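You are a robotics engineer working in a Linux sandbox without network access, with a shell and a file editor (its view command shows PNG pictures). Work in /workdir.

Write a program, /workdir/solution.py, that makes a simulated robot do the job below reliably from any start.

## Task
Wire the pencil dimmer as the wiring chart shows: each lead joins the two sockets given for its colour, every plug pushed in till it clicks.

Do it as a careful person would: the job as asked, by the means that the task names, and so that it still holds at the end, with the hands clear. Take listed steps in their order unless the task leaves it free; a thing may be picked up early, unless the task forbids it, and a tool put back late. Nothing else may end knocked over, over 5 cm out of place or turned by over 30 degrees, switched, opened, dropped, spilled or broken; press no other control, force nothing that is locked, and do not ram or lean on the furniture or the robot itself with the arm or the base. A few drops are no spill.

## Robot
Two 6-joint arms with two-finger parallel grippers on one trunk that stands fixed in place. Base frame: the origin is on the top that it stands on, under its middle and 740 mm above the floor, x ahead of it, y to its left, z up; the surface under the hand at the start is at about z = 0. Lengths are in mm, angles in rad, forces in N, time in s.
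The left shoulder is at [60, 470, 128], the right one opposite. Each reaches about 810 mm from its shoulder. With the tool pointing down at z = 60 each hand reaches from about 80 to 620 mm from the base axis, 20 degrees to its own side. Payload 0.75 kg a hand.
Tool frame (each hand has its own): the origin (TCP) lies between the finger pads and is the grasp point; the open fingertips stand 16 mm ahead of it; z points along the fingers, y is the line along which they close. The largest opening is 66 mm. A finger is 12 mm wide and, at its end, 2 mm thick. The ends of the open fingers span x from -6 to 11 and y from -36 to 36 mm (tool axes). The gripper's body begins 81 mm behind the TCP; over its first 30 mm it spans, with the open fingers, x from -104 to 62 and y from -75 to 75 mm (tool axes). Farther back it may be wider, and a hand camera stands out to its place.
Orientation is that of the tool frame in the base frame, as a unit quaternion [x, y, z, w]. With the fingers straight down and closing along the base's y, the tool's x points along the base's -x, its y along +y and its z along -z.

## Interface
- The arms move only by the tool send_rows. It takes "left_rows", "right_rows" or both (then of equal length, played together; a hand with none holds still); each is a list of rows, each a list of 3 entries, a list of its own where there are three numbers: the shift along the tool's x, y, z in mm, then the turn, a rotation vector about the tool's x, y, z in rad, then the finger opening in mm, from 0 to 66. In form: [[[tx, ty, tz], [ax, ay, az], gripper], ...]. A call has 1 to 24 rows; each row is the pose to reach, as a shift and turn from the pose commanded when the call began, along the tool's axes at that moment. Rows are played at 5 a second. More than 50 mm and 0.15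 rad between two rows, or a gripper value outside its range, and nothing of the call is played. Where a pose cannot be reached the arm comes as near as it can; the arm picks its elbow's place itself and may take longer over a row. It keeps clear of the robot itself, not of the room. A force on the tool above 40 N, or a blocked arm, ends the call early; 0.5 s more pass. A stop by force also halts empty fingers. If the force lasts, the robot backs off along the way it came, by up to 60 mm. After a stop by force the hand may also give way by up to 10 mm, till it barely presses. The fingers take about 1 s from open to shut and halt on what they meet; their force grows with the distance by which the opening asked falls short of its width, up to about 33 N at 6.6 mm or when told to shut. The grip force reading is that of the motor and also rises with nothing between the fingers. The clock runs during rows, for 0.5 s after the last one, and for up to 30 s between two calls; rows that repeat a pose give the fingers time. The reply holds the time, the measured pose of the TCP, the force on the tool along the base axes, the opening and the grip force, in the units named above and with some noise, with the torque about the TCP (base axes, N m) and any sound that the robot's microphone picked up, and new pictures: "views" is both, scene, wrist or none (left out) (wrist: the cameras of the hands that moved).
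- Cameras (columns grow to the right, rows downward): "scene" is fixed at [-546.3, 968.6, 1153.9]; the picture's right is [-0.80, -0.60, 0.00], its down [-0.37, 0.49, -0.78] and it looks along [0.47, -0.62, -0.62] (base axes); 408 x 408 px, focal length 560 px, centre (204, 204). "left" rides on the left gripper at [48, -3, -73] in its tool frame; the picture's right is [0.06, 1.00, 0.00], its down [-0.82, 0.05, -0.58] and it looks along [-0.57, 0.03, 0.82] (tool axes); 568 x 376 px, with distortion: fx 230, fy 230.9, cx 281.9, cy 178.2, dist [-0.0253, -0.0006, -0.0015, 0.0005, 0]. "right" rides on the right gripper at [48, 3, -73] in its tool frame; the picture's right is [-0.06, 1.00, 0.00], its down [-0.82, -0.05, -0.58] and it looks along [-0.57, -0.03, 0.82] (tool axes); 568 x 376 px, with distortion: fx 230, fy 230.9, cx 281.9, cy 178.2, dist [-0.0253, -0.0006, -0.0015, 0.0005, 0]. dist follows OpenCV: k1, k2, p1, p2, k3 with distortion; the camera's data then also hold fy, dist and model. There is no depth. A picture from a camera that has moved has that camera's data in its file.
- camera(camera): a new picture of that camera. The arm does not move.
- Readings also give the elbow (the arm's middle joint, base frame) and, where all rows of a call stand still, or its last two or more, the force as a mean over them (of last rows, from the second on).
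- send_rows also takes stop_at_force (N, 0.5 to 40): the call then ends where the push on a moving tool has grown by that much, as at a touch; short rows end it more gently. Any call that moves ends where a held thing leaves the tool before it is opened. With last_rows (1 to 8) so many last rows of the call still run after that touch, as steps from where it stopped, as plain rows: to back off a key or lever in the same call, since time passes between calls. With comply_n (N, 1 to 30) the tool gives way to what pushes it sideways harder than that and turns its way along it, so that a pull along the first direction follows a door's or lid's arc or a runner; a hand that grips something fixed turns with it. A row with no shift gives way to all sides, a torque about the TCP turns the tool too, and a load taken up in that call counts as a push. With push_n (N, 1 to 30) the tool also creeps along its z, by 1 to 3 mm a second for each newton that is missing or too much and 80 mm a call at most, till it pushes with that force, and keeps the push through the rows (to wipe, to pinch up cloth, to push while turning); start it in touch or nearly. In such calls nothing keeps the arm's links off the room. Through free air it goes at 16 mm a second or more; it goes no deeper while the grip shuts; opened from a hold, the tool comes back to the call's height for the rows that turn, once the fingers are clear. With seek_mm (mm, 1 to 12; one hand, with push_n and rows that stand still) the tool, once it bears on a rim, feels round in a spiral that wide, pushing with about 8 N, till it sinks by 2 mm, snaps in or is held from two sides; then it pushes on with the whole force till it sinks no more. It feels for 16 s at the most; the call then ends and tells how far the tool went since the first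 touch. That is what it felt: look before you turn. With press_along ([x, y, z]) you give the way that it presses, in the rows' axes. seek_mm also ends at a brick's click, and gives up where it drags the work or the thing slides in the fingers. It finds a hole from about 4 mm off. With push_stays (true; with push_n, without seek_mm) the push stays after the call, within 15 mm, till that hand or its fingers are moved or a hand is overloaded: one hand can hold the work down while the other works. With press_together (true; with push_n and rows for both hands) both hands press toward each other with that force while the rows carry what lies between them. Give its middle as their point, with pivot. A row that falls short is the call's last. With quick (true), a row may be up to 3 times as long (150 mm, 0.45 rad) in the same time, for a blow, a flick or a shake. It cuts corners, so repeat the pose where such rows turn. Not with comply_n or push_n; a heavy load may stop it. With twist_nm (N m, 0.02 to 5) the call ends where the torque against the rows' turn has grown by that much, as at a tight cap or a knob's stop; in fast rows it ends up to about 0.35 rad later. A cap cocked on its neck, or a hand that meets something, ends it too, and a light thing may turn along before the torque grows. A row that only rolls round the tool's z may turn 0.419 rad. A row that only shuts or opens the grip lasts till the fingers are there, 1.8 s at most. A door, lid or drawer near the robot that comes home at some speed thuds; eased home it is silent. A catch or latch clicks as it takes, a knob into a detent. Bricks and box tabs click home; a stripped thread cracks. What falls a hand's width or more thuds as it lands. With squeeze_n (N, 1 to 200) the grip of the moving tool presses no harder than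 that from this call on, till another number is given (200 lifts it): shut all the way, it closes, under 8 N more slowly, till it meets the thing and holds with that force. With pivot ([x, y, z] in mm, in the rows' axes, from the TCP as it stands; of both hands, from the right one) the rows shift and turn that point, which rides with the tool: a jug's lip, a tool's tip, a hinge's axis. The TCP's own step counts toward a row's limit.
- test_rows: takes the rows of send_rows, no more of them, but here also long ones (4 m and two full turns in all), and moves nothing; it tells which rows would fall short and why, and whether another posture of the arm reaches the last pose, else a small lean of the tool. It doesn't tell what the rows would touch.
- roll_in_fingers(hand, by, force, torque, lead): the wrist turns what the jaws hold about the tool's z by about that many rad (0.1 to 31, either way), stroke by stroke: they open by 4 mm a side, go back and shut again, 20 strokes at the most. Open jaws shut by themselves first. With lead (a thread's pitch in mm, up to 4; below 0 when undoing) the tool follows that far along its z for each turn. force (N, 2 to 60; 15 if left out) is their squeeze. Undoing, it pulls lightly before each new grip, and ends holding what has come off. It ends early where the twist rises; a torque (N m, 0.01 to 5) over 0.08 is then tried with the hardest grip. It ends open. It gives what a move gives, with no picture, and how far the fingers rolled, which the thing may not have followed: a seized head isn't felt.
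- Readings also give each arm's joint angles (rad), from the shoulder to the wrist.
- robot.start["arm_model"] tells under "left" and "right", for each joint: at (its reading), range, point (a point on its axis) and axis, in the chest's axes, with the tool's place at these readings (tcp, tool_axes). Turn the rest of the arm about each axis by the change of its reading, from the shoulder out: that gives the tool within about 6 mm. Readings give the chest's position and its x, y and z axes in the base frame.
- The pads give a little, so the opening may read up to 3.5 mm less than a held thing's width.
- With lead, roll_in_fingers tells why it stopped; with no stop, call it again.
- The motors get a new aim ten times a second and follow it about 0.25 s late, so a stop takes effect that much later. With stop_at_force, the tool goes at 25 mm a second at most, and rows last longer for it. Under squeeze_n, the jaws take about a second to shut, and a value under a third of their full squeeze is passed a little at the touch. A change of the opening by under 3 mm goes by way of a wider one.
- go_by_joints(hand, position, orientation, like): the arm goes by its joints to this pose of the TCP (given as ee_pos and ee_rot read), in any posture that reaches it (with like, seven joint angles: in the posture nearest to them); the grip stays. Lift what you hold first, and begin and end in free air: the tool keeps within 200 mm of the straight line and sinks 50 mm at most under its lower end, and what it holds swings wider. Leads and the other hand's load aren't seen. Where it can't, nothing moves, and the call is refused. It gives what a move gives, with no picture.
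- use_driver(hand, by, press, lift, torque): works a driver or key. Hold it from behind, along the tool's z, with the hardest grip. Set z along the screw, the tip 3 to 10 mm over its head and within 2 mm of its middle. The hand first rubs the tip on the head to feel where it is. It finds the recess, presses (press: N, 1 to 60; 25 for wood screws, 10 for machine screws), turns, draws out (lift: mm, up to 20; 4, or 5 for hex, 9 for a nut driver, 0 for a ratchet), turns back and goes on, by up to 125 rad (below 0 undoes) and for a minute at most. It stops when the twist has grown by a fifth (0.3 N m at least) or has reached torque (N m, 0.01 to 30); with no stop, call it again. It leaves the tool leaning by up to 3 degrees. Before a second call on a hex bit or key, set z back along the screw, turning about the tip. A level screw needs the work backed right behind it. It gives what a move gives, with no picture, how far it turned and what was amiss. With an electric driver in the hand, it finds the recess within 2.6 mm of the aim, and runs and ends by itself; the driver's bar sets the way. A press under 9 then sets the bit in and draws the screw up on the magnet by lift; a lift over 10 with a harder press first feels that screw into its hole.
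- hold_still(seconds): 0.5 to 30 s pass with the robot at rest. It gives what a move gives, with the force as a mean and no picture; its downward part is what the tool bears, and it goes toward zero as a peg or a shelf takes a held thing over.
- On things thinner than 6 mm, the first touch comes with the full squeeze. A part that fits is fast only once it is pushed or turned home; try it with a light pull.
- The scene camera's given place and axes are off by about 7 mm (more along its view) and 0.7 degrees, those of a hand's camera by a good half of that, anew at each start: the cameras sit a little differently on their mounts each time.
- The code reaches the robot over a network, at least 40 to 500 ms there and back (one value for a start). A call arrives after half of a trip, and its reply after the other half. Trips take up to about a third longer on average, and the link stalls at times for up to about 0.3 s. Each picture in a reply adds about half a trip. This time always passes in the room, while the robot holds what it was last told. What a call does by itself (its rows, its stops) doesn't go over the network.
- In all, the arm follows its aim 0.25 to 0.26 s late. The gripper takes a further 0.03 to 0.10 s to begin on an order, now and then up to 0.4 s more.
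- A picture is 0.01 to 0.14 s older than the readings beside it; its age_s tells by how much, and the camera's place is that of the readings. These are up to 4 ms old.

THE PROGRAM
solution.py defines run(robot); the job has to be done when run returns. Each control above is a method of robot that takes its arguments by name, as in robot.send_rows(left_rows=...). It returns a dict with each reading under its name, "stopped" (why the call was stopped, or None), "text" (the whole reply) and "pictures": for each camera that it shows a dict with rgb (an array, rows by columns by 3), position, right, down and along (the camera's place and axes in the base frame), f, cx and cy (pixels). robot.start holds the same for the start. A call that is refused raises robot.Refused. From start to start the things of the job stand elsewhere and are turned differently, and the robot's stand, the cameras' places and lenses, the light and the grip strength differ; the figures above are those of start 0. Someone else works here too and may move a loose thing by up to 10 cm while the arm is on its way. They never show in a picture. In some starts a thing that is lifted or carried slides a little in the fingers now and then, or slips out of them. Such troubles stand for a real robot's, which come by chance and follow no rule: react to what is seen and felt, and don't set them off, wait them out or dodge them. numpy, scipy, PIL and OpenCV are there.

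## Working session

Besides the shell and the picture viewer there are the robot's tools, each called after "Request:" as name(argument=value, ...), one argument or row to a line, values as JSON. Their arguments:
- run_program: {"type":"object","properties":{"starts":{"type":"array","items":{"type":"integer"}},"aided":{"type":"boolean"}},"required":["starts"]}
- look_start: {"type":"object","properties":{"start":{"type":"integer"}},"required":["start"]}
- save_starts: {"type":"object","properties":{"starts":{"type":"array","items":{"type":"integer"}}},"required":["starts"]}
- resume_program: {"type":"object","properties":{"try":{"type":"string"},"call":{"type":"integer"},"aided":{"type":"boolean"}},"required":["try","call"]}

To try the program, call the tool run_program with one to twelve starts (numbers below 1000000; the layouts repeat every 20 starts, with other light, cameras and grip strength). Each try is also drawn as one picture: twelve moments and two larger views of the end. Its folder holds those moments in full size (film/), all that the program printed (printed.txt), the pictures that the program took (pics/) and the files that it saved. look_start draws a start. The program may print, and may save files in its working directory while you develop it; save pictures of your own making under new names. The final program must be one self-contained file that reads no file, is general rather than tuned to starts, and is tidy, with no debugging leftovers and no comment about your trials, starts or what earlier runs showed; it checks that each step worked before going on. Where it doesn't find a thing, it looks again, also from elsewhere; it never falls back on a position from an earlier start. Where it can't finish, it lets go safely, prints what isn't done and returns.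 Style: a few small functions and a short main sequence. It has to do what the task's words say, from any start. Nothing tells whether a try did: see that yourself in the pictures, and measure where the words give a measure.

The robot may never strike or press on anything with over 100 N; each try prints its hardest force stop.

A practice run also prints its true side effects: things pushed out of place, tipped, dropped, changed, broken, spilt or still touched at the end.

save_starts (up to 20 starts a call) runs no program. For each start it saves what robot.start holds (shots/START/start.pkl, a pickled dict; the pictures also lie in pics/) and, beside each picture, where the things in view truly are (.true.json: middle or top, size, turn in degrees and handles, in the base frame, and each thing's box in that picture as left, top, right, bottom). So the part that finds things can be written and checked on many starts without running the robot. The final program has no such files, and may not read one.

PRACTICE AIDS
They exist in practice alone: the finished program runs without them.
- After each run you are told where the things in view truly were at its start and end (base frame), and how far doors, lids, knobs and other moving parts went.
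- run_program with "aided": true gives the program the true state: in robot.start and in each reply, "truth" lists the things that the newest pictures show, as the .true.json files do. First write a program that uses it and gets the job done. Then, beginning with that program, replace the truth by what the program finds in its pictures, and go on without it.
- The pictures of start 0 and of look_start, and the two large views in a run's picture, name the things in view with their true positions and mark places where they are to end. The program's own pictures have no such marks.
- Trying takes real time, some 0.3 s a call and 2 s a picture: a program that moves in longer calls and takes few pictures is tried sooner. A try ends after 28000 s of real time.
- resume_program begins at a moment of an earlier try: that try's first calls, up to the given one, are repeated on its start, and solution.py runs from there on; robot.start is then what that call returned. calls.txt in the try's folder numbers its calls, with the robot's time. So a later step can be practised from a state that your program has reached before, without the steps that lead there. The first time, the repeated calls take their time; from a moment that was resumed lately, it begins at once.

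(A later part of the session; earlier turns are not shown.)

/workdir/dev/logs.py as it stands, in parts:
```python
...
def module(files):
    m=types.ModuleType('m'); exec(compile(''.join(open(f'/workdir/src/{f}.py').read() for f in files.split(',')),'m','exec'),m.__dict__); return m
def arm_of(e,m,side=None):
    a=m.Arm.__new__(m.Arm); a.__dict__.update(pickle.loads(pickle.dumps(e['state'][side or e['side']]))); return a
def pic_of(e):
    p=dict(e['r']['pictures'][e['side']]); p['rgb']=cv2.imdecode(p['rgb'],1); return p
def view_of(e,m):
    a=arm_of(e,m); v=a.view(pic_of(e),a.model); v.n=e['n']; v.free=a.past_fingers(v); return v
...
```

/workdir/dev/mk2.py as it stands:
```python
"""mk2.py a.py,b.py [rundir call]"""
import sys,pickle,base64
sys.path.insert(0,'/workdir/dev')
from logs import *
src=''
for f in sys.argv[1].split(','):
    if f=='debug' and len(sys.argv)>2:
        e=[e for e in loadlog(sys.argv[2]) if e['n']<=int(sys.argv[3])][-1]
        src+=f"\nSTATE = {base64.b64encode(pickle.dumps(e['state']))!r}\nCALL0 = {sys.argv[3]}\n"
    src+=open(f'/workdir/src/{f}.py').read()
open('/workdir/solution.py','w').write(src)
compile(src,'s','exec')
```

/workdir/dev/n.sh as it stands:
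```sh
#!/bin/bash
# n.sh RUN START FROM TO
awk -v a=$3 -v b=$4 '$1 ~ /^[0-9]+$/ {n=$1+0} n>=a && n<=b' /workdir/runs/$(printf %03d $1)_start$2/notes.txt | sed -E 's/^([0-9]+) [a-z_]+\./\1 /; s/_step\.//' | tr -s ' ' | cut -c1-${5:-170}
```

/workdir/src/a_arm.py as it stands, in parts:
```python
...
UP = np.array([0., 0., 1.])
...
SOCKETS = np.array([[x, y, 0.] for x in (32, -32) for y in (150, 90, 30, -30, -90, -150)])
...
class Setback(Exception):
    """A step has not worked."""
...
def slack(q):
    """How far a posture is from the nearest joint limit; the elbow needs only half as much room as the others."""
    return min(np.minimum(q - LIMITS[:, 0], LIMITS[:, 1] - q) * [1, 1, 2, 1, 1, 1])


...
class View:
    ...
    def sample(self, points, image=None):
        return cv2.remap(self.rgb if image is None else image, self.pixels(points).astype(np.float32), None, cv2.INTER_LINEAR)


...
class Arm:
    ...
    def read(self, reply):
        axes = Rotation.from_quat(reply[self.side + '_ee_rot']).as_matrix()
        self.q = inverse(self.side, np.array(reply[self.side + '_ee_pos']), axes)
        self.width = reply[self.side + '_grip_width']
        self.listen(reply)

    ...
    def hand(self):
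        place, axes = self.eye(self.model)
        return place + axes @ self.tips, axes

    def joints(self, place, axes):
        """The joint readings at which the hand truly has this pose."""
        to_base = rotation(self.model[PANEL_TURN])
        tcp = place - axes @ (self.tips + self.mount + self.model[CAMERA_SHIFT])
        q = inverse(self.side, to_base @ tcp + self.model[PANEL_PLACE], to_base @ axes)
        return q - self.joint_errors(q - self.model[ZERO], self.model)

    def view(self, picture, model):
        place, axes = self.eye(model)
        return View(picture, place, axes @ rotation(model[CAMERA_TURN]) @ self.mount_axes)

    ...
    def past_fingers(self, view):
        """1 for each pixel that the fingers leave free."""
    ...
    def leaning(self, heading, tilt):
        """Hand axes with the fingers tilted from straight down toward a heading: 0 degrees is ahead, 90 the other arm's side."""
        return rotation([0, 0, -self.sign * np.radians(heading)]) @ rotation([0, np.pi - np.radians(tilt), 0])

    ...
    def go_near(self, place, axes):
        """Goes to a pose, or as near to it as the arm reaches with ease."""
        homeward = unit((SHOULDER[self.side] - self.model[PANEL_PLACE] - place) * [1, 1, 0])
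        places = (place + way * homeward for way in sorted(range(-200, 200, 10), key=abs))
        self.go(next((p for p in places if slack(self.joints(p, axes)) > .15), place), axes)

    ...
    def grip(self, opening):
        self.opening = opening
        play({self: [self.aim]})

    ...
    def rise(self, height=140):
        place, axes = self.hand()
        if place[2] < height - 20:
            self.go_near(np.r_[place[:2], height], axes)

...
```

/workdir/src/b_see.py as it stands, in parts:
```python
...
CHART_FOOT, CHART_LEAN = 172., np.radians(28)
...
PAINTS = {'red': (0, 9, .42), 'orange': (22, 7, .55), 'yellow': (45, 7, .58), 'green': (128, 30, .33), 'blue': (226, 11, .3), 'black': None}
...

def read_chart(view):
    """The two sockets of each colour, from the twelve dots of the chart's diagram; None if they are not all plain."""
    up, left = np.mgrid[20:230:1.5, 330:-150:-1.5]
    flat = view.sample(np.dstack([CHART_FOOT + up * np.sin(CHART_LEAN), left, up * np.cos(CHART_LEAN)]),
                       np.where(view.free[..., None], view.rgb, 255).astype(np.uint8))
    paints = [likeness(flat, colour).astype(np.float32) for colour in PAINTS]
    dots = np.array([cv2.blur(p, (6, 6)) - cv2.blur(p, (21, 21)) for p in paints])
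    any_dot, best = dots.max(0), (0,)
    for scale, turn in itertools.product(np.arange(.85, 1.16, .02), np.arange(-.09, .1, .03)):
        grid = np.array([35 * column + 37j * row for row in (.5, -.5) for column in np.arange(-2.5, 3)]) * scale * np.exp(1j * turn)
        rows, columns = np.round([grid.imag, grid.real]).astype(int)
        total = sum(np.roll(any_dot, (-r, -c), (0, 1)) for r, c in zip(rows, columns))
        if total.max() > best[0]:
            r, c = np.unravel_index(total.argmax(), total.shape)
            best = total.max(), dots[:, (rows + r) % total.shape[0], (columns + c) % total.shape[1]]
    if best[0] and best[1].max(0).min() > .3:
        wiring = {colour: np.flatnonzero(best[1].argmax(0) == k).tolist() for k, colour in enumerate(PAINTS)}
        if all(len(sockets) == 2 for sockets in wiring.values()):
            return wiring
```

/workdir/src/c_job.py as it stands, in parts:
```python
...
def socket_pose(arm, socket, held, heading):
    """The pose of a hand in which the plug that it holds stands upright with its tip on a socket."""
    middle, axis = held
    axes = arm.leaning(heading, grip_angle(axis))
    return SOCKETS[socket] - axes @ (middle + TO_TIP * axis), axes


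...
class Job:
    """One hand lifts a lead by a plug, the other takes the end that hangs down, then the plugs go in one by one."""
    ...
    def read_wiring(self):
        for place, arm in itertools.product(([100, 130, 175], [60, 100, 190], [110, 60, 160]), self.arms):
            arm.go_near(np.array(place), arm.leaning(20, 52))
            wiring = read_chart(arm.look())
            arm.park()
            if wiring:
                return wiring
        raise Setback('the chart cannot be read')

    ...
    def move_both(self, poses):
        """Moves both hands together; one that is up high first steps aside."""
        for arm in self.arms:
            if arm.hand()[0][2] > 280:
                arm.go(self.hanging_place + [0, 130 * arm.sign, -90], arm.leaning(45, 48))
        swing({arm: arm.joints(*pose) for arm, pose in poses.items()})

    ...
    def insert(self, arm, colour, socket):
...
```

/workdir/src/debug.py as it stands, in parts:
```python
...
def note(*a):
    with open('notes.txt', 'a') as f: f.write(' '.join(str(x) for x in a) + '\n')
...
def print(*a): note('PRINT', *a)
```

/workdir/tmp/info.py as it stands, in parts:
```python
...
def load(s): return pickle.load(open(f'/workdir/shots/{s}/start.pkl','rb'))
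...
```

View /workdir/tmp/v.png

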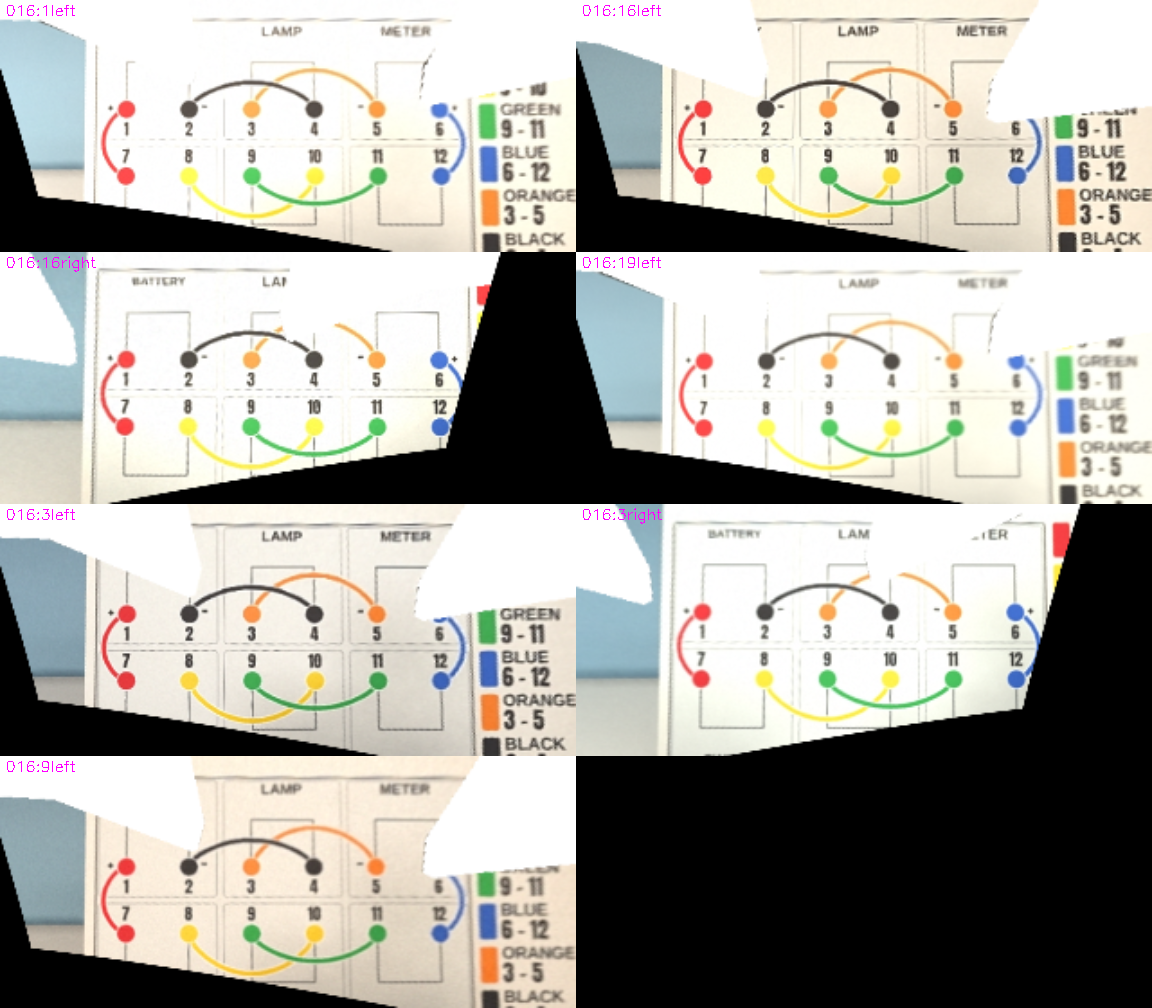

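```bash
cd /workdir && python3 - <<'E'
p='src/b_see.py'; s=open(p).read()
old=s[s.index("def read_chart(view):"):]
new='''def chart_dots(view):
    """The colours of the twelve dots in the chart's diagram, and how plain the faintest of them is."""
    up, left = np.mgrid[20:230:1.5, 330:-150:-1.5]
    flat = view.sample(np.dstack([CHART_FOOT + up * np.sin(CHART_LEAN), left, up * np.cos(CHART_LEAN)]),
                       view.rgb * view.free[..., None]).astype(np.float32)
    ink = 1 - flat.min(2) / np.percentile(flat.min(2), 85).clip(1)
    dots, trials = cv2.blur(ink, (7, 7)) - cv2.blur(ink, (19, 19)), []
    for scale, turn in itertools.product(np.arange(.85, 1.16, .015), np.arange(-.09, .1, .015)):
        grid = np.array([35 * column + 37j * row for row in (.5, -.5) for column in np.arange(-2.5, 3)]) * scale * np.exp(1j * turn)
        rows, columns = np.round([grid.imag, grid.real]).astype(int)
        total = sum(np.roll(dots, (-r, -c), (0, 1)) for r, c in zip(rows, columns))
        r, c = np.unravel_index(total.argmax(), total.shape)
        trials.append((total.max(), ((rows + r) % total.shape[0], (columns + c) % total.shape[1])))
    pixels = max(trials, key=lambda trial: trial[0])[1]
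    return cv2.blur(flat, (5, 5))[pixels], dots[pixels].min()


def read_chart(view):
    """The two sockets of each colour, or None. The greyest dots are the black ones, the others pair up in the order of their hues."""
    rgb, plainness = chart_dots(view)
    hue, saturation, _ = cv2.cvtColor(rgb[None] / 255, cv2.COLOR_RGB2HSV)[0].T
    pairs = np.argsort((hue + 60) % 360 + 360 * (saturation < np.sort(saturation)[2])).reshape(6, 2)
    most_alike = np.linalg.norm(rgb[:, None] - rgb, axis=2).argsort(1)[:, :2]
    if plainness > .15 and all(set(most_alike[dot]) == set(pair) for pair in pairs for dot in pair):
        return dict(zip(PAINTS, np.sort(pairs).tolist()))
'''
s=s.replace(old,"# ---------------------------------------------------------------- the chart\n\n"+new)
open(p,'w').write(s)
E
cat > tmp/c2.py <<'E'
import sys; sys.path.insert(0,'/workdir/dev')
from logs import *
import itertools,time
np.set_printoptions(precision=2,suppress=True,linewidth=200)
m=module('a_arm,b_see')
C=pickle.load(open('tmp/charts.pkl','rb'))
W={'red': [0, 6], 'orange': [2, 4], 'yellow': [7, 9], 'green': [8, 10], 'blue': [5, 11], 'black': [1, 3]}
o=[];t=time.time()
for r,E in C.items():
    for e in E:
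        v=view_of(e,m); w=m.read_chart(v); s=f"{r[1:]}{e['side'][0]} {'ok' if w==W else 'none' if w is None else 'WRONG'} {m.chart_dots(v)[1]:.2f} "
        rgb=v.rgb
        for g in (.5,1.25,1.5):
            v.rgb=(rgb*g).clip(0,255).astype(np.uint8); w=m.read_chart(v); s+='+' if w==W else '-' if w is None else 'X'
        o.append(s)
print('; '.join(o),time.time()-t)
D=np.array([[m.CHART_FOOT+u*np.sin(m.CHART_LEAN),l,u*np.cos(m.CHART_LEAN)] for u in(83,138) for l in np.linspace(225,-37,6)])
for side in('left','right'):
    A=[(arm_of(E[0],m,side),pic_of(E[0])) for E in list(C.values())[::3] if E]
    res=[]
    for x,y,z,h,t in itertools.product((20,60,100),(60,100,130),(160,190,220),(0,20),(52,62)):
        mg=[]
        for a,p in A:
            a.q=a.joints(np.array([x,y,z]),a.leaning(h,t)); v=a.view(p,a.model); f=np.pad(a.past_fingers(v),1); d=cv2.distanceTransform(f,cv2.DIST_L2,3)[1:-1,1:-1]
            mg.append((v.sample(D[None],np.ascontiguousarray(d)).min(),m.slack(a.q),np.linalg.norm(np.diff(v.pixels(D[:6]),axis=0),axis=1).min()))
        res.append((*np.min(mg,0),x,y,z,h,t))
    res=np.array([r for r in res if r[1]>.15]); print(side); print(res[np.argsort(-res[:,0])[:10]])
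E
python3 tmp/c2.py
```

```text
14:0l none 0.19 ---; 14:13l none 0.22 ---; 14:13r ok 0.19 +++; 14:2l none 0.26 ---; 14:2r ok 0.41 +++; 14:5l ok 0.22 +++; 14:6l none 0.39 ---; 14:6r ok 0.40 +++; 14:7l ok 0.23 ++-; 14:7r ok 0.29 +++; 15:0l ok 0.18 ++-; 15:13l none 0.22 ---; 15:13r ok 0.18 +++; 15:2l none 0.34 ---; 15:2r ok 0.39 +++; 15:5l ok 0.22 +++; 15:6l none 0.37 ---; 15:6r ok 0.37 +++; 15:7l ok 0.23 ++-; 15:7r ok 0.33 +++; 16:1l none 0.15 ---; 16:1r ok 0.24 +++; 16:10l ok 0.17 +++; 16:11l ok 0.19 ++-; 16:12l ok 0.17 ++-; 16:14l ok 0.18 ++-; 16:15l ok 0.20 +++; 16:16l none 0.16 ---; 16:16r ok 0.33 ++-; 16:16l ok 0.41 +++; 16:19l ok 0.16 +--; 16:19r ok 0.34 +++; 16:3l none 0.22 ---; 16:3r ok 0.37 ++-; 16:3l ok 0.45 +++; 16:4l none 0.19 ---; 16:8l none 0.12 ---; 16:9l none 0.28 ---; 16:9r ok 0.35 +++ 18.818383932113647
left
[[ 31.9    0.85  35.73  20.   100.   190.    20.    62.  ]
 [ 30.15   0.82  33.62  20.   130.   190.    20.    62.  ]
 [ 29.27   0.96  33.59  20.   100.   220.    20.    52.  ]
 [ 29.13   0.86  38.79  20.    60.   190.    20.    62.  ]
 [ 28.26   0.63  40.53  20.    60.   190.     0.    62.  ]
 [ 27.93   0.83  36.26  20.    60.   220.    20.    52.  ]
 [ 27.75   0.35  42.89  60.    60.   220.     0.    52.  ]
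 [ 26.8    0.79  41.28  20.   100.   190.     0.    62.  ]
 [ 26.7    0.89  41.77  20.   130.   190.     0.    62.  ]
 [ 25.81   0.72  43.76  60.   100.   220.     0.    52.  ]]
right
[[ 31.63   0.79  37.18  20.   100.   190.    20.    62.  ]
 [ 30.38   0.68  39.57  20.   130.   190.    20.    62.  ]
 [ 30.22   0.61  36.92  20.   130.   220.    20.    52.  ]
 [ 28.24   0.85  34.24  20.    60.   190.    20.    62.  ]
 [ 28.09   0.54  41.53  20.   100.   190.     0.    62.  ]
 [ 27.14   0.76  34.84  20.   100.   220.    20.    52.  ]
 [ 26.81   0.71  42.23  20.    60.   190.     0.    62.  ]
 [ 26.32   0.63  44.84  60.    60.   220.     0.    52.  ]
 [ 20.74   0.91  32.27  20.    60.   220.    20.    52.  ]
 [ 19.24   0.57  41.59  60.   130.   190.    20.    52.  ]]
```

```bash
cd /workdir && python3 - <<'E'
p='src/b_see.py'; s=open(p).read()
old=s[s.index("    flat = view.sample(np.dstack([CHART_FOOT"):s.index("    dots, trials =")]
new='''    points = np.dstack([CHART_FOOT + up * np.sin(CHART_LEAN), left, up * np.cos(CHART_LEAN)])
    flat = view.sample(points).astype(np.float32)
    ink = (1 - flat.min(2) / np.percentile(flat.min(2), 85).clip(1)) * view.sample(points, view.free)
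'''
s=s.replace(old,new)
open(p,'w').write(s)
p='src/c_job.py'; s=open(p).read()
s=s.replace('''        for place, arm in itertools.product(([100, 130, 175], [60, 100, 190], [110, 60, 160]), self.arms):
            arm.go_near(np.array(place), arm.leaning(20, 52))
''','''        for (x, z, tilt), arm in itertools.product(((20, 190, 62), (60, 190, 52), (20, 220, 52)), self.arms):
            arm.go_near(np.array([x, 100, z]), arm.leaning(20, tilt))
''')
open(p,'w').write(s)
E
sed -i '/^D=np.array/,$d' tmp/c2.py; python3 tmp/c2.py
```

```text
14:0l ok 0.20 +++; 14:13l none 0.01 ---; 14:13r ok 0.45 +++; 14:2l none 0.09 ---; 14:2r ok 0.37 +++; 14:5l ok 0.42 +++; 14:6l none 0.07 ---; 14:6r ok 0.40 +++; 14:7l ok 0.39 ++-; 14:7r ok 0.39 +++; 15:0l ok 0.26 +++; 15:13l none -0.05 ---; 15:13r ok 0.45 +++; 15:2l none 0.06 ---; 15:2r ok 0.39 +++; 15:5l ok 0.32 +++; 15:6l none 0.05 ---; 15:6r ok 0.37 +++; 15:7l ok 0.39 ++-; 15:7r ok 0.41 +++; 16:1l ok 0.43 +--; 16:1r ok 0.41 +++; 16:10l ok 0.38 +++; 16:11l ok 0.31 ++-; 16:12l ok 0.43 ++-; 16:14l ok 0.32 +++; 16:15l ok 0.43 +++; 16:16l none -0.04 ---; 16:16r ok 0.42 ++-; 16:16l ok 0.40 +++; 16:19l ok 0.42 ++-; 16:19r ok 0.41 +++; 16:3l none 0.05 ---; 16:3r ok 0.42 ++-; 16:3l ok 0.45 +++; 16:4l ok 0.20 ++-; 16:8l ok 0.35 +++; 16:9l none -0.04 ---; 16:9r ok 0.37 +++ 19.258203268051147
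```

```bash
cd /workdir && bash dev/n.sh 16 12 411 514 150 | cut -c1-140
```

```text
411 go_near.go R 586.6 [ -74. -156.6 134.5] lag [-14 -11 -16 14 -5 -19] F [ 2 0 -10] w 27.7
STEP blue [1, 2, 3, 4, 7, 8, 9, 10, 11] ['by its wire', None]
412 present.park R 588.7 [ -75.7 -211.5 166.8] lag [ 1 9 -10 1 6 2] F [-4 -4 -8] w 65.7
413 present.go L 590.6 [-98.8 -97.4 160.6] lag [ -2 7 -2 -38 -7 31] F [-5 15 1] w 0.8
414 go_near.go R 592.8 [-150. -161.2 152.1] lag [ 5 0 5 -1 -7 2] F [ 2 10 7] w 65.7
415 sight.look_at LOOK R moved [-1.6 0.8 0.6]
416 go_near.go R 595.9 [ -97.8 -180.8 156.8] lag [ 9 14 9 1 -9 5] F [0 2 6] w 65.7
417 sight.look_at LOOK R moved [-0.9 -0.2 1.1]
 FIND [415, 417] blue 0.94 [-96.1 -86.7 97.5] [ 7 0 -100] err [2.8 1.9 0.7] ang [-2.1 -0.1]
418 go_near.go R 599.7 [-148. -139.9 149.4] lag [ 1 -4 9 -3 -13 8] F [ 1 11 7] w 65.7
419 sight.look_at LOOK R moved [-0.3 0. 0.7]
 FIND [417, 419] blue 0.92 [-96.5 -87.2 97.7] [ 6 1 -100] err [ 2.7 -0.6 0.5] ang [-1.8 0.3]
420 take.go R 602.1 [-114.9 -112.1 110.4] lag [ 1 30 5 -24 -12 25] F [-2 1 6] w 43.9
421 step.take LOOK R moved [-0.1 0.3 0.3]
 FIND [417, 419, 421] blue 0.99 [-96.4 -87.3 97.3] [ 6 2 -100] err [ 2.7 -0.3 0.9] ang [-1.3 -0.1]
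422 take.nudge R 603.9 [-103.5 -94.5 101.1] lag [ 4 22 -17 15 1 -12] F [-4 -9 0] w 43.9
423 take.nudge R 604.9 [-96.5 -85.2 99.4] lag [ 5 15 -20 48 6 -44] F [ -3 -11 -4] w 43.9
424 take.nudge R 605.8 [-94.2 -84.4 100.9] lag [ -1 19 -19 26 2 -27] F [ -2 -10 -4] w 43.9
425 shut_on.grip R 607.4 [-94.1 -84.5 100.6] lag [ 1 18 -15 -2 2 6] F [ -4 -10 -2] w 11.6
STEP blue [1, 2, 3, 4, 7, 8, 9, 10, 11] ['by its wire', (52, array([ 4.8, 0. , -1.1]))]
426 release.grip L 608.7 [ -99.8 -100. 161.5] lag [ 0 1 4 -12 -4 4] F [0 0 3] w 27.7
427 go_near.go L 609.8 [-98.3 -49.4 170.3] lag [ 4 -30 8 -13 10 4] F [ 7 -16 -2] w 27.7
STEP blue [1, 2, 3, 4, 7, 8, 9, 10, 11] [None, (52, array([ 4.8, 0. , -1.1]))]
428 insert.move_both R 613.0 [ 33.9 -146.7 120.6] lag [ 2 17 5 6 -7 -5] F [0 2 5] w 11.6
428 insert.move_both L 613.0 [ 22.9 -17.3 154.7] lag [-3 11 -4 1 -4 -2] F [-8 17 -4] w 27.7
429 insert.measure_grip LOOK R moved [-0.4 0.4 0.8]
430 measure_grip.go R 614.4 [ 34.5 -145.2 88.2] lag [ 3 20 8 5 -13 -7] F [2 0 6] w 11.6
431 insert.measure_grip LOOK R moved [-0.9 -0.1 0.3]
432 measure_grip.go R 615.7 [ 35.2 -145.1 63.4] lag [ 1 22 9 20 -9 -24] F [ 3 -2 6] w 11.6
433 insert.measure_grip LOOK R moved [-1.1 0. 0.2]
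 FIND [429, 431, 433] blue 1.14 [ 30.8 -150.9 59.4] [ -4 -6 -100] err [ 0.4 -0.5 0.6] ang [-4.1 -0.3]
434 touch.nudge R 617.2 [ 37.3 -141.4 46.2] lag [ 0 19 6 10 0 -14] F [2 3 6] w 11.6
435 touch.nudge R 618.2 [ 38.3 -142.6 39.4] lag [ 3 16 5 5 -5 -4] F [2 3 6] w 11.6
436 touch.nudge R 619.1 [ 37. -143.2 36. ] lag [ 9 18 4 8 -8 -11] F [2 1 6] w 11.6
437 touch.nudge R 620.0 [ 35.9 -142.3 33.1] lag [ 5 18 3 4 -6 -5] F [2 0 8] w 11.6
438 touch.nudge R 620.9 [ 34.8 -143. 29.7] lag [ 2 12 -1 13 -5 -12] F [-8 0 3] w 11.6
439 touch.nudge R 621.9 [ 35.7 -142.3 30.5] lag [ 3 -13 4 6 -8 -5] F [ 6 2 -5] w 11.6
440 touch.nudge R 622.9 [ 36.2 -142.9 30.2] lag [ 1 -13 2 5 -6 -6] F [ 8 2 -7] w 11.6
441 touch.nudge R 623.8 [ 36.4 -141.5 31. ] lag [ 0 17 8 14 -1 -23] F [1 1 6] w 11.6
442 touch.press R 624.7 [ 35. -141.7 28.5] lag [ 1 13 5 -16 -7 9] F [3 3 7] w 11.6
443 touch.press R 625.7 [ 34.9 -141.7 28.4] lag [ 1 26 8 -15 -9 1] F [ 4 -1 9] w 11.6
444 touch.press R 626.6 [ 34.7 -141.6 28.4] lag [ 1 26 8 -11 -11 1] F [ 2 2 12] w 11.6
445 touch.nudge R 627.5 [ 35.6 -141.7 43.6] lag [ -1 -14 -11 7 -12 -13] F [-1 0 -9] w 11.6
446 touch.nudge R 628.7 [ 37.1 -142.3 39.9] lag [ 1 15 6 4 -6 -4] F [2 2 6] w 11.6
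447 touch.nudge R 629.6 [ 36.9 -142.9 35.9] lag [ 3 15 3 -13 -5 9] F [1 0 7] w 11.6
448 touch.nudge R 630.5 [ 35.5 -142.9 33.7] lag [ 3 17 -4 -3 -6 4] F [-5 0 4] w 11.6
449 touch.nudge R 631.5 [ 36.2 -142.3 30.2] lag [ 3 20 6 10 -1 -11] F [1 1 7] w 11.6
450 touch.press R 632.4 [ 35.2 -142.7 28.7] lag [ 4 21 8 1 -5 -3] F [4 3 7] w 11.6
451 touch.press R 633.3 [ 35. -142.8 28.7] lag [ 7 30 11 2 -12 -7] F [ 3 2 11] w 11.6
452 touch.press R 634.3 [ 34.8 -142.8 28.6] lag [ 5 30 10 -1 -10 -8] F [ 2 1 11] w 11.6
453 touch.nudge R 635.2 [ 35.5 -142.9 42.4] lag [ 5 -17 -7 16 -17 -19] F [ 1 -1 -10] w 11.6
454 touch.nudge R 636.1 [ 36.7 -143.9 39.7] lag [ 8 20 8 16 -7 -19] F [ 1 -1 7] w 11.6
455 touch.nudge R 637.0 [ 35.7 -142.8 36.1] lag [ 6 19 11 26 -2 -28] F [1 1 6] w 11.6
456 touch.nudge R 638.0 [ 36.3 -143.7 32.5] lag [ 5 16 14 28 -8 -33] F [ 2 -1 6] w 11.6
457 touch.nudge R 638.9 [ 35.6 -143. 28.6] lag [ 5 16 11 11 -7 -12] F [2 1 9] w 11.6
458 touch.press R 639.8 [ 35.6 -142.8 28.5] lag [ 5 23 13 -4 -13 -5] F [ 3 1 12] w 11.6
459 touch.press R 640.8 [ 35.5 -142.8 28.5] lag [ 5 27 14 -19 -19 11] F [ 2 1 15] w 11.6
460 touch.press R 641.7 [ 35.4 -142.8 28.4] lag [ 5 27 14 -20 -19 12] F [ 3 1 16] w 11.6
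461 touch.nudge R 642.6 [ 35.6 -144.4 39.9] lag [ 2 -20 -7 -1 -13 -2] F [ 0 -1 -10] w 11.6
462 touch.nudge R 643.5 [ 35.7 -144.7 37.1] lag [ 4 16 9 8 -3 -13] F [2 0 6] w 11.6
463 touch.nudge R 644.4 [ 35. -144.5 33.7] lag [ 0 16 7 3 2 -13] F [2 1 7] w 11.6
464 touch.nudge R 645.3 [ 33.9 -144.3 30.9] lag [ 0 13 -4 12 -2 -16] F [-8 -1 4] w 11.6
465 touch.nudge R 646.3 [ 35.3 -144.6 31.8] lag [ 1 -4 -8 4 -11 -8] F [-4 -2 -5] w 11.6
466 touch.nudge R 647.2 [ 35.8 -145. 28.1] lag [ 3 15 7 -2 -4 -1] F [2 1 8] w 11.6
467 touch.press R 648.1 [ 35.5 -144.8 27.7] lag [ 8 22 11 -6 -15 0] F [ 0 2 13] w 11.6
468 touch.press R 649.1 [ 35.5 -144.8 27.6] lag [ 6 28 11 -25 -17 13] F [ 0 0 13] w 11.6
469 touch.press R 650.0 [ 35.4 -145. 27.6] lag [ 6 30 12 -18 -15 4] F [-1 -2 12] w 11.6
470 touch.nudge R 651.2 [ 34.9 -144.3 40.5] lag [ 10 -13 -12 13 -18 -7] F [ 0 -2 -10] w 11.6
471 touch.nudge R 652.1 [ 36.2 -143.9 37.2] lag [ 3 19 6 9 -5 -17] F [2 0 5] w 11.6
472 touch.nudge R 653.0 [ 36.7 -144.2 33.7] lag [ 5 14 2 13 -7 -13] F [-6 1 4] w 11.6
473 touch.nudge R 654.0 [ 38.1 -143.4 32.4] lag [ 5 14 6 1 -9 -3] F [3 0 6] w 11.6
474 touch.nudge R 654.9 [ 36.4 -143.3 32.2] lag [ 3 1 8 10 -8 -7] F [3 4 1] w 11.6
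475 touch.nudge R 655.8 [ 36.7 -143.2 31.6] lag [ 4 12 6 7 -11 -8] F [ 0 -2 5] w 11.6
476 touch.nudge R 656.7 [ 37.8 -143.6 28.2] lag [ 3 13 11 14 -7 -15] F [1 3 7] w 11.6
477 touch.press R 657.7 [ 37.7 -143.7 28.1] lag [ 6 23 12 -4 -13 -2] F [ 5 -2 12] w 11.6
478 touch.press R 658.6 [ 37.7 -143.6 28. ] lag [ 5 28 15 -8 -14 -2] F [ 0 1 14] w 11.6
479 touch.press R 659.5 [ 37.5 -143.6 28. ] lag [ 5 29 15 -8 -14 -2] F [ 0 2 14] w 11.6
SETBACK the pin does not find the hole
PRINT blue lead: the pin does not find the hole
480 release.grip L 660.4 [ 22.6 -19. 151. ] lag [ 0 1 3 -10 -7 7] F [-1 2 0] w 27.7
481 go_near.go L 661.5 [ 4.1 18.2 176. ] lag [ -7 -27 3 6 9 -7] F [ 9 -16 2] w 27.7
482 recover.park L 664.3 [-66. 396.8 166.1] lag [ 0 -13 9 4 9 -8] F [ 7 -8 4] w 65.7
483 go_near.go R 665.8 [ 35.7 -145.8 132.5] lag [ 13 -13 -8 -7 -18 3] F [ 1 1 -9] w 11.6
STEP blue [1, 2, 3, 4, 7, 8, 9, 10, 11] [None, (54, array([ 8. , 0.1, -3.8]))]
484 insert.move_both R 668.8 [ 36.7 -144.2 122.2] lag [ 9 15 6 -2 -15 1] F [-2 0 3] w 11.6
484 insert.move_both L 668.8 [ 20. -15.4 152.3] lag [ 3 15 -12 -17 -14 19] F [-6 16 -3] w 65.7
485 insert.measure_grip LOOK R moved [-1.1 -0. 0.5]
486 measure_grip.go R 670.3 [ 37.2 -144.1 88.6] lag [ 10 20 6 11 -15 -10] F [ 1 -1 7] w 11.6
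487 insert.measure_grip LOOK R moved [-0.5 -0.1 0.4]
488 measure_grip.go R 671.5 [ 38.2 -143.6 62.1] lag [ 8 14 7 11 -12 -6] F [ 2 -1 5] w 11.6
489 insert.measure_grip LOOK R moved [-1.1 0.3 -0.5]
 FIND [485, 487, 489] blue 1.13 [ 34.7 -147.8 57.7] [ 2 3 -100] err [ 0.5 -0.6 0.3] ang [2.2 0.3]
490 touch.nudge R 673.1 [ 32.4 -146.8 42.9] lag [ 8 15 4 -4 -15 4] F [ 3 -1 6] w 11.6
491 touch.nudge R 674.0 [ 32. -146.7 36.2] lag [ 3 15 4 -5 -1 1] F [1 1 6] w 11.6
492 touch.nudge R 675.0 [ 31.8 -146.6 32.6] lag [ 0 13 -9 2 -3 -3] F [-8 -2 3] w 11.6
493 touch.nudge R 676.0 [ 33.1 -146. 32.2] lag [ 3 12 -2 -9 -8 9] F [-3 1 4] w 11.6
494 touch.nudge R 677.1 [ 32.8 -147.4 30.4] lag [ 5 -2 -1 -8 -12 7] F [ 9 2 -1] w 11.6
495 touch.nudge R 678.0 [ 32.5 -146. 31.2] lag [ 4 2 -3 -5 -1 6] F [2 0 1] w 11.6
496 touch.nudge R 678.9 [ 32.4 -146.4 28.9] lag [ 1 18 8 8 -2 -7] F [1 4 6] w 11.6
497 touch.press R 679.9 [ 32.2 -147. 27.2] lag [ 4 20 8 -12 -7 9] F [3 2 8] w 11.6
498 touch.press R 680.9 [ 32.3 -148.8 23.5] lag [ 11 21 14 2 -10 -3] F [2 0 7] w 11.6
499 push_home.press R 681.9 [ 33.2 -147.9 18.3] lag [ 5 34 13 -3 -13 -4] F [ 1 0 17] w 11.6
500 push_home.press R 682.9 [ 33.2 -148. 18.2] lag [ 6 40 18 -6 -18 -12] F [ 4 0 15] w 11.6
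501 push_home.press R 683.9 [ 33.2 -147.9 18.1] lag [ 4 45 20 -16 -18 -4] F [ 6 1 20] w 11.6
502 push_home.press R 684.8 [ 33. -148.3 18. ] lag [ 5 50 20 -30 -25 12] F [ 6 4 24] w 11.6
503 insert.push_home R 685.7 [ 32.7 -148.8 18.2] lag [ 3 1 0 8 -3 -11] F [ 4 5 -5] w 11.6
504 push_home.grip R 686.8 [ 33.3 -148.3 19. ] lag [ 3 1 -1 -2 -5 -6] F [ 3 3 -2] w 17.5
505 push_home.grip R 688.0 [ 32.5 -148.8 18.9] lag [ 8 1 0 16 -10 -14] F [1 2 0] w 11.6
506 push_home.press R 688.9 [ 31.8 -149.8 16. ] lag [ 12 38 13 0 -23 -13] F [ 0 -1 12] w 11.6
507 push_home.press R 689.8 [ 31.5 -150. 13.8] lag [ 7 41 15 -17 -18 -1] F [ 7 2 16] w 11.4
508 push_home.press R 690.7 [ 31.1 -151.3 11.9] lag [ 10 45 20 -10 -20 -5] F [ 8 4 13] w 11.0 heard: snap
509 insert.leave R 691.6 [ 30.6 -151.8 12.1] lag [ 3 2 1 13 -1 -18] F [10 10 -3] w 11.0
510 release.grip R 693.6 [ 31.4 -152.3 12.6] lag [ 8 0 0 10 -8 -10] F [2 2 2] w 27.9
511 go_near.go R 694.8 [ 7. -193.1 46.4] lag [ 2 -12 2 -6 -11 4] F [14 4 -5] w 27.9
512 go_near.go R 696.1 [ 6.1 -194.8 131. ] lag [ 16 -19 -19 -31 -7 32] F [ 1 1 -10] w 27.9
513 clear_hands.park L 699.1 [-67.7 397.3 168.4] lag [ 2 -4 10 6 3 -9] F [ 6 -7 4] w 65.7
514 clear_hands.park R 701.8 [ -78.3 -213.3 167.4] lag [ 13 22 -18 -15 5 14] F [-8 -7 -9] w 65.9
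STEP red [1, 2, 3, 4, 5, 7, 8, 9, 10, 11] [None, None]
```

```bash
cd /workdir && cat > src/faults.py <<'E'


# ================= development only: the harness lets go of leads itself, to exercise the recovery
MAXREC = 30
FAULTS, CUR = {}, [None]
_jinit1, _hang1, _insert1, _wire1, _present1 = Job.__init__, Job.hang, Job.insert, Job.wire, Job.present
def _jinit2(j, robot):
    _jinit1(j, robot)
    d = np.random.default_rng(int(abs(robot.start['left_ee_pos'][0] * 1000 + robot.start['right_ee_pos'][1] * 10)))
    kinds = ['low', 'high', 'drag', 'first', 'second', 'after']
    for c, k in zip(d.permutation(list(PAINTS))[:3], d.permutation(kinds)): FAULTS[str(c)] = str(k)
    note('PRINT faults', FAULTS)
def due(kind):
    if FAULTS.get(CUR[0]) == kind:
        del FAULTS[CUR[0]]; return True
def drop(arm, kind):
    arm.grip(30); arm.grip(30); arm.grip(0)
    raise Setback('FAULT ' + kind)
def _wire2(j, colour, sockets):
    CUR[0] = colour; _wire1(j, colour, sockets)
def _hang2(j, arm):
    if due('low'):
        arm.rise(); drop(arm, 'low')
    if due('drag'):
        p, R = arm.hand(); dx = 70 if p[0] < 0 else -80
        arm.go_near(p + 25 * UP, R); arm.go_near(p + [dx, np.sign(p[1]) * 30, 25], R); drop(arm, 'drag')
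    out = _hang1(j, arm)
    if due('high'): drop(arm, 'high')
    return out
def _insert2(j, arm, colour, socket):
    other = j.other(arm)
    for kind, who, ok in (('first', arm, other.held), ('second', other, other.held), ('after', arm, not other.held)):
        if ok and due(kind):
            place, axes = socket_pose(arm, socket, arm.held, 30)
            j.move_both({arm: (place + 85 * UP, axes), other: (SOCKETS[socket] + [-10, 130 * other.sign, 150], other.leaning(60, 50))})
            drop(who, kind)
    _insert1(j, arm, colour, socket)
Job.__init__, Job.hang, Job.insert, Job.wire = _jinit2, _hang2, _insert2, _wire2
E
python3 dev/mk2.py a_arm,b_see,c_job,debug,faults && timeout 500 python3 dev/fake.py -95 | grep -v LOW | head -4
```

```text
-95 time 822.6000000000003 {3: (25, 5), 5: (25, 5), 2: (25, 5), 4: (25, 5), 9: (5, 13), 11: (25, 15), 8: (30, 14), 10: (5, 13), 12: (15, 14), 6: (60, 16), 7: (45, 12), 1: (70, 13)}
   pick_up:762 [416.94   8.96   0.26]
   grip:349 [13.43  4.69  0.26]
   take:810 [47.74 44.15  0.19]
```

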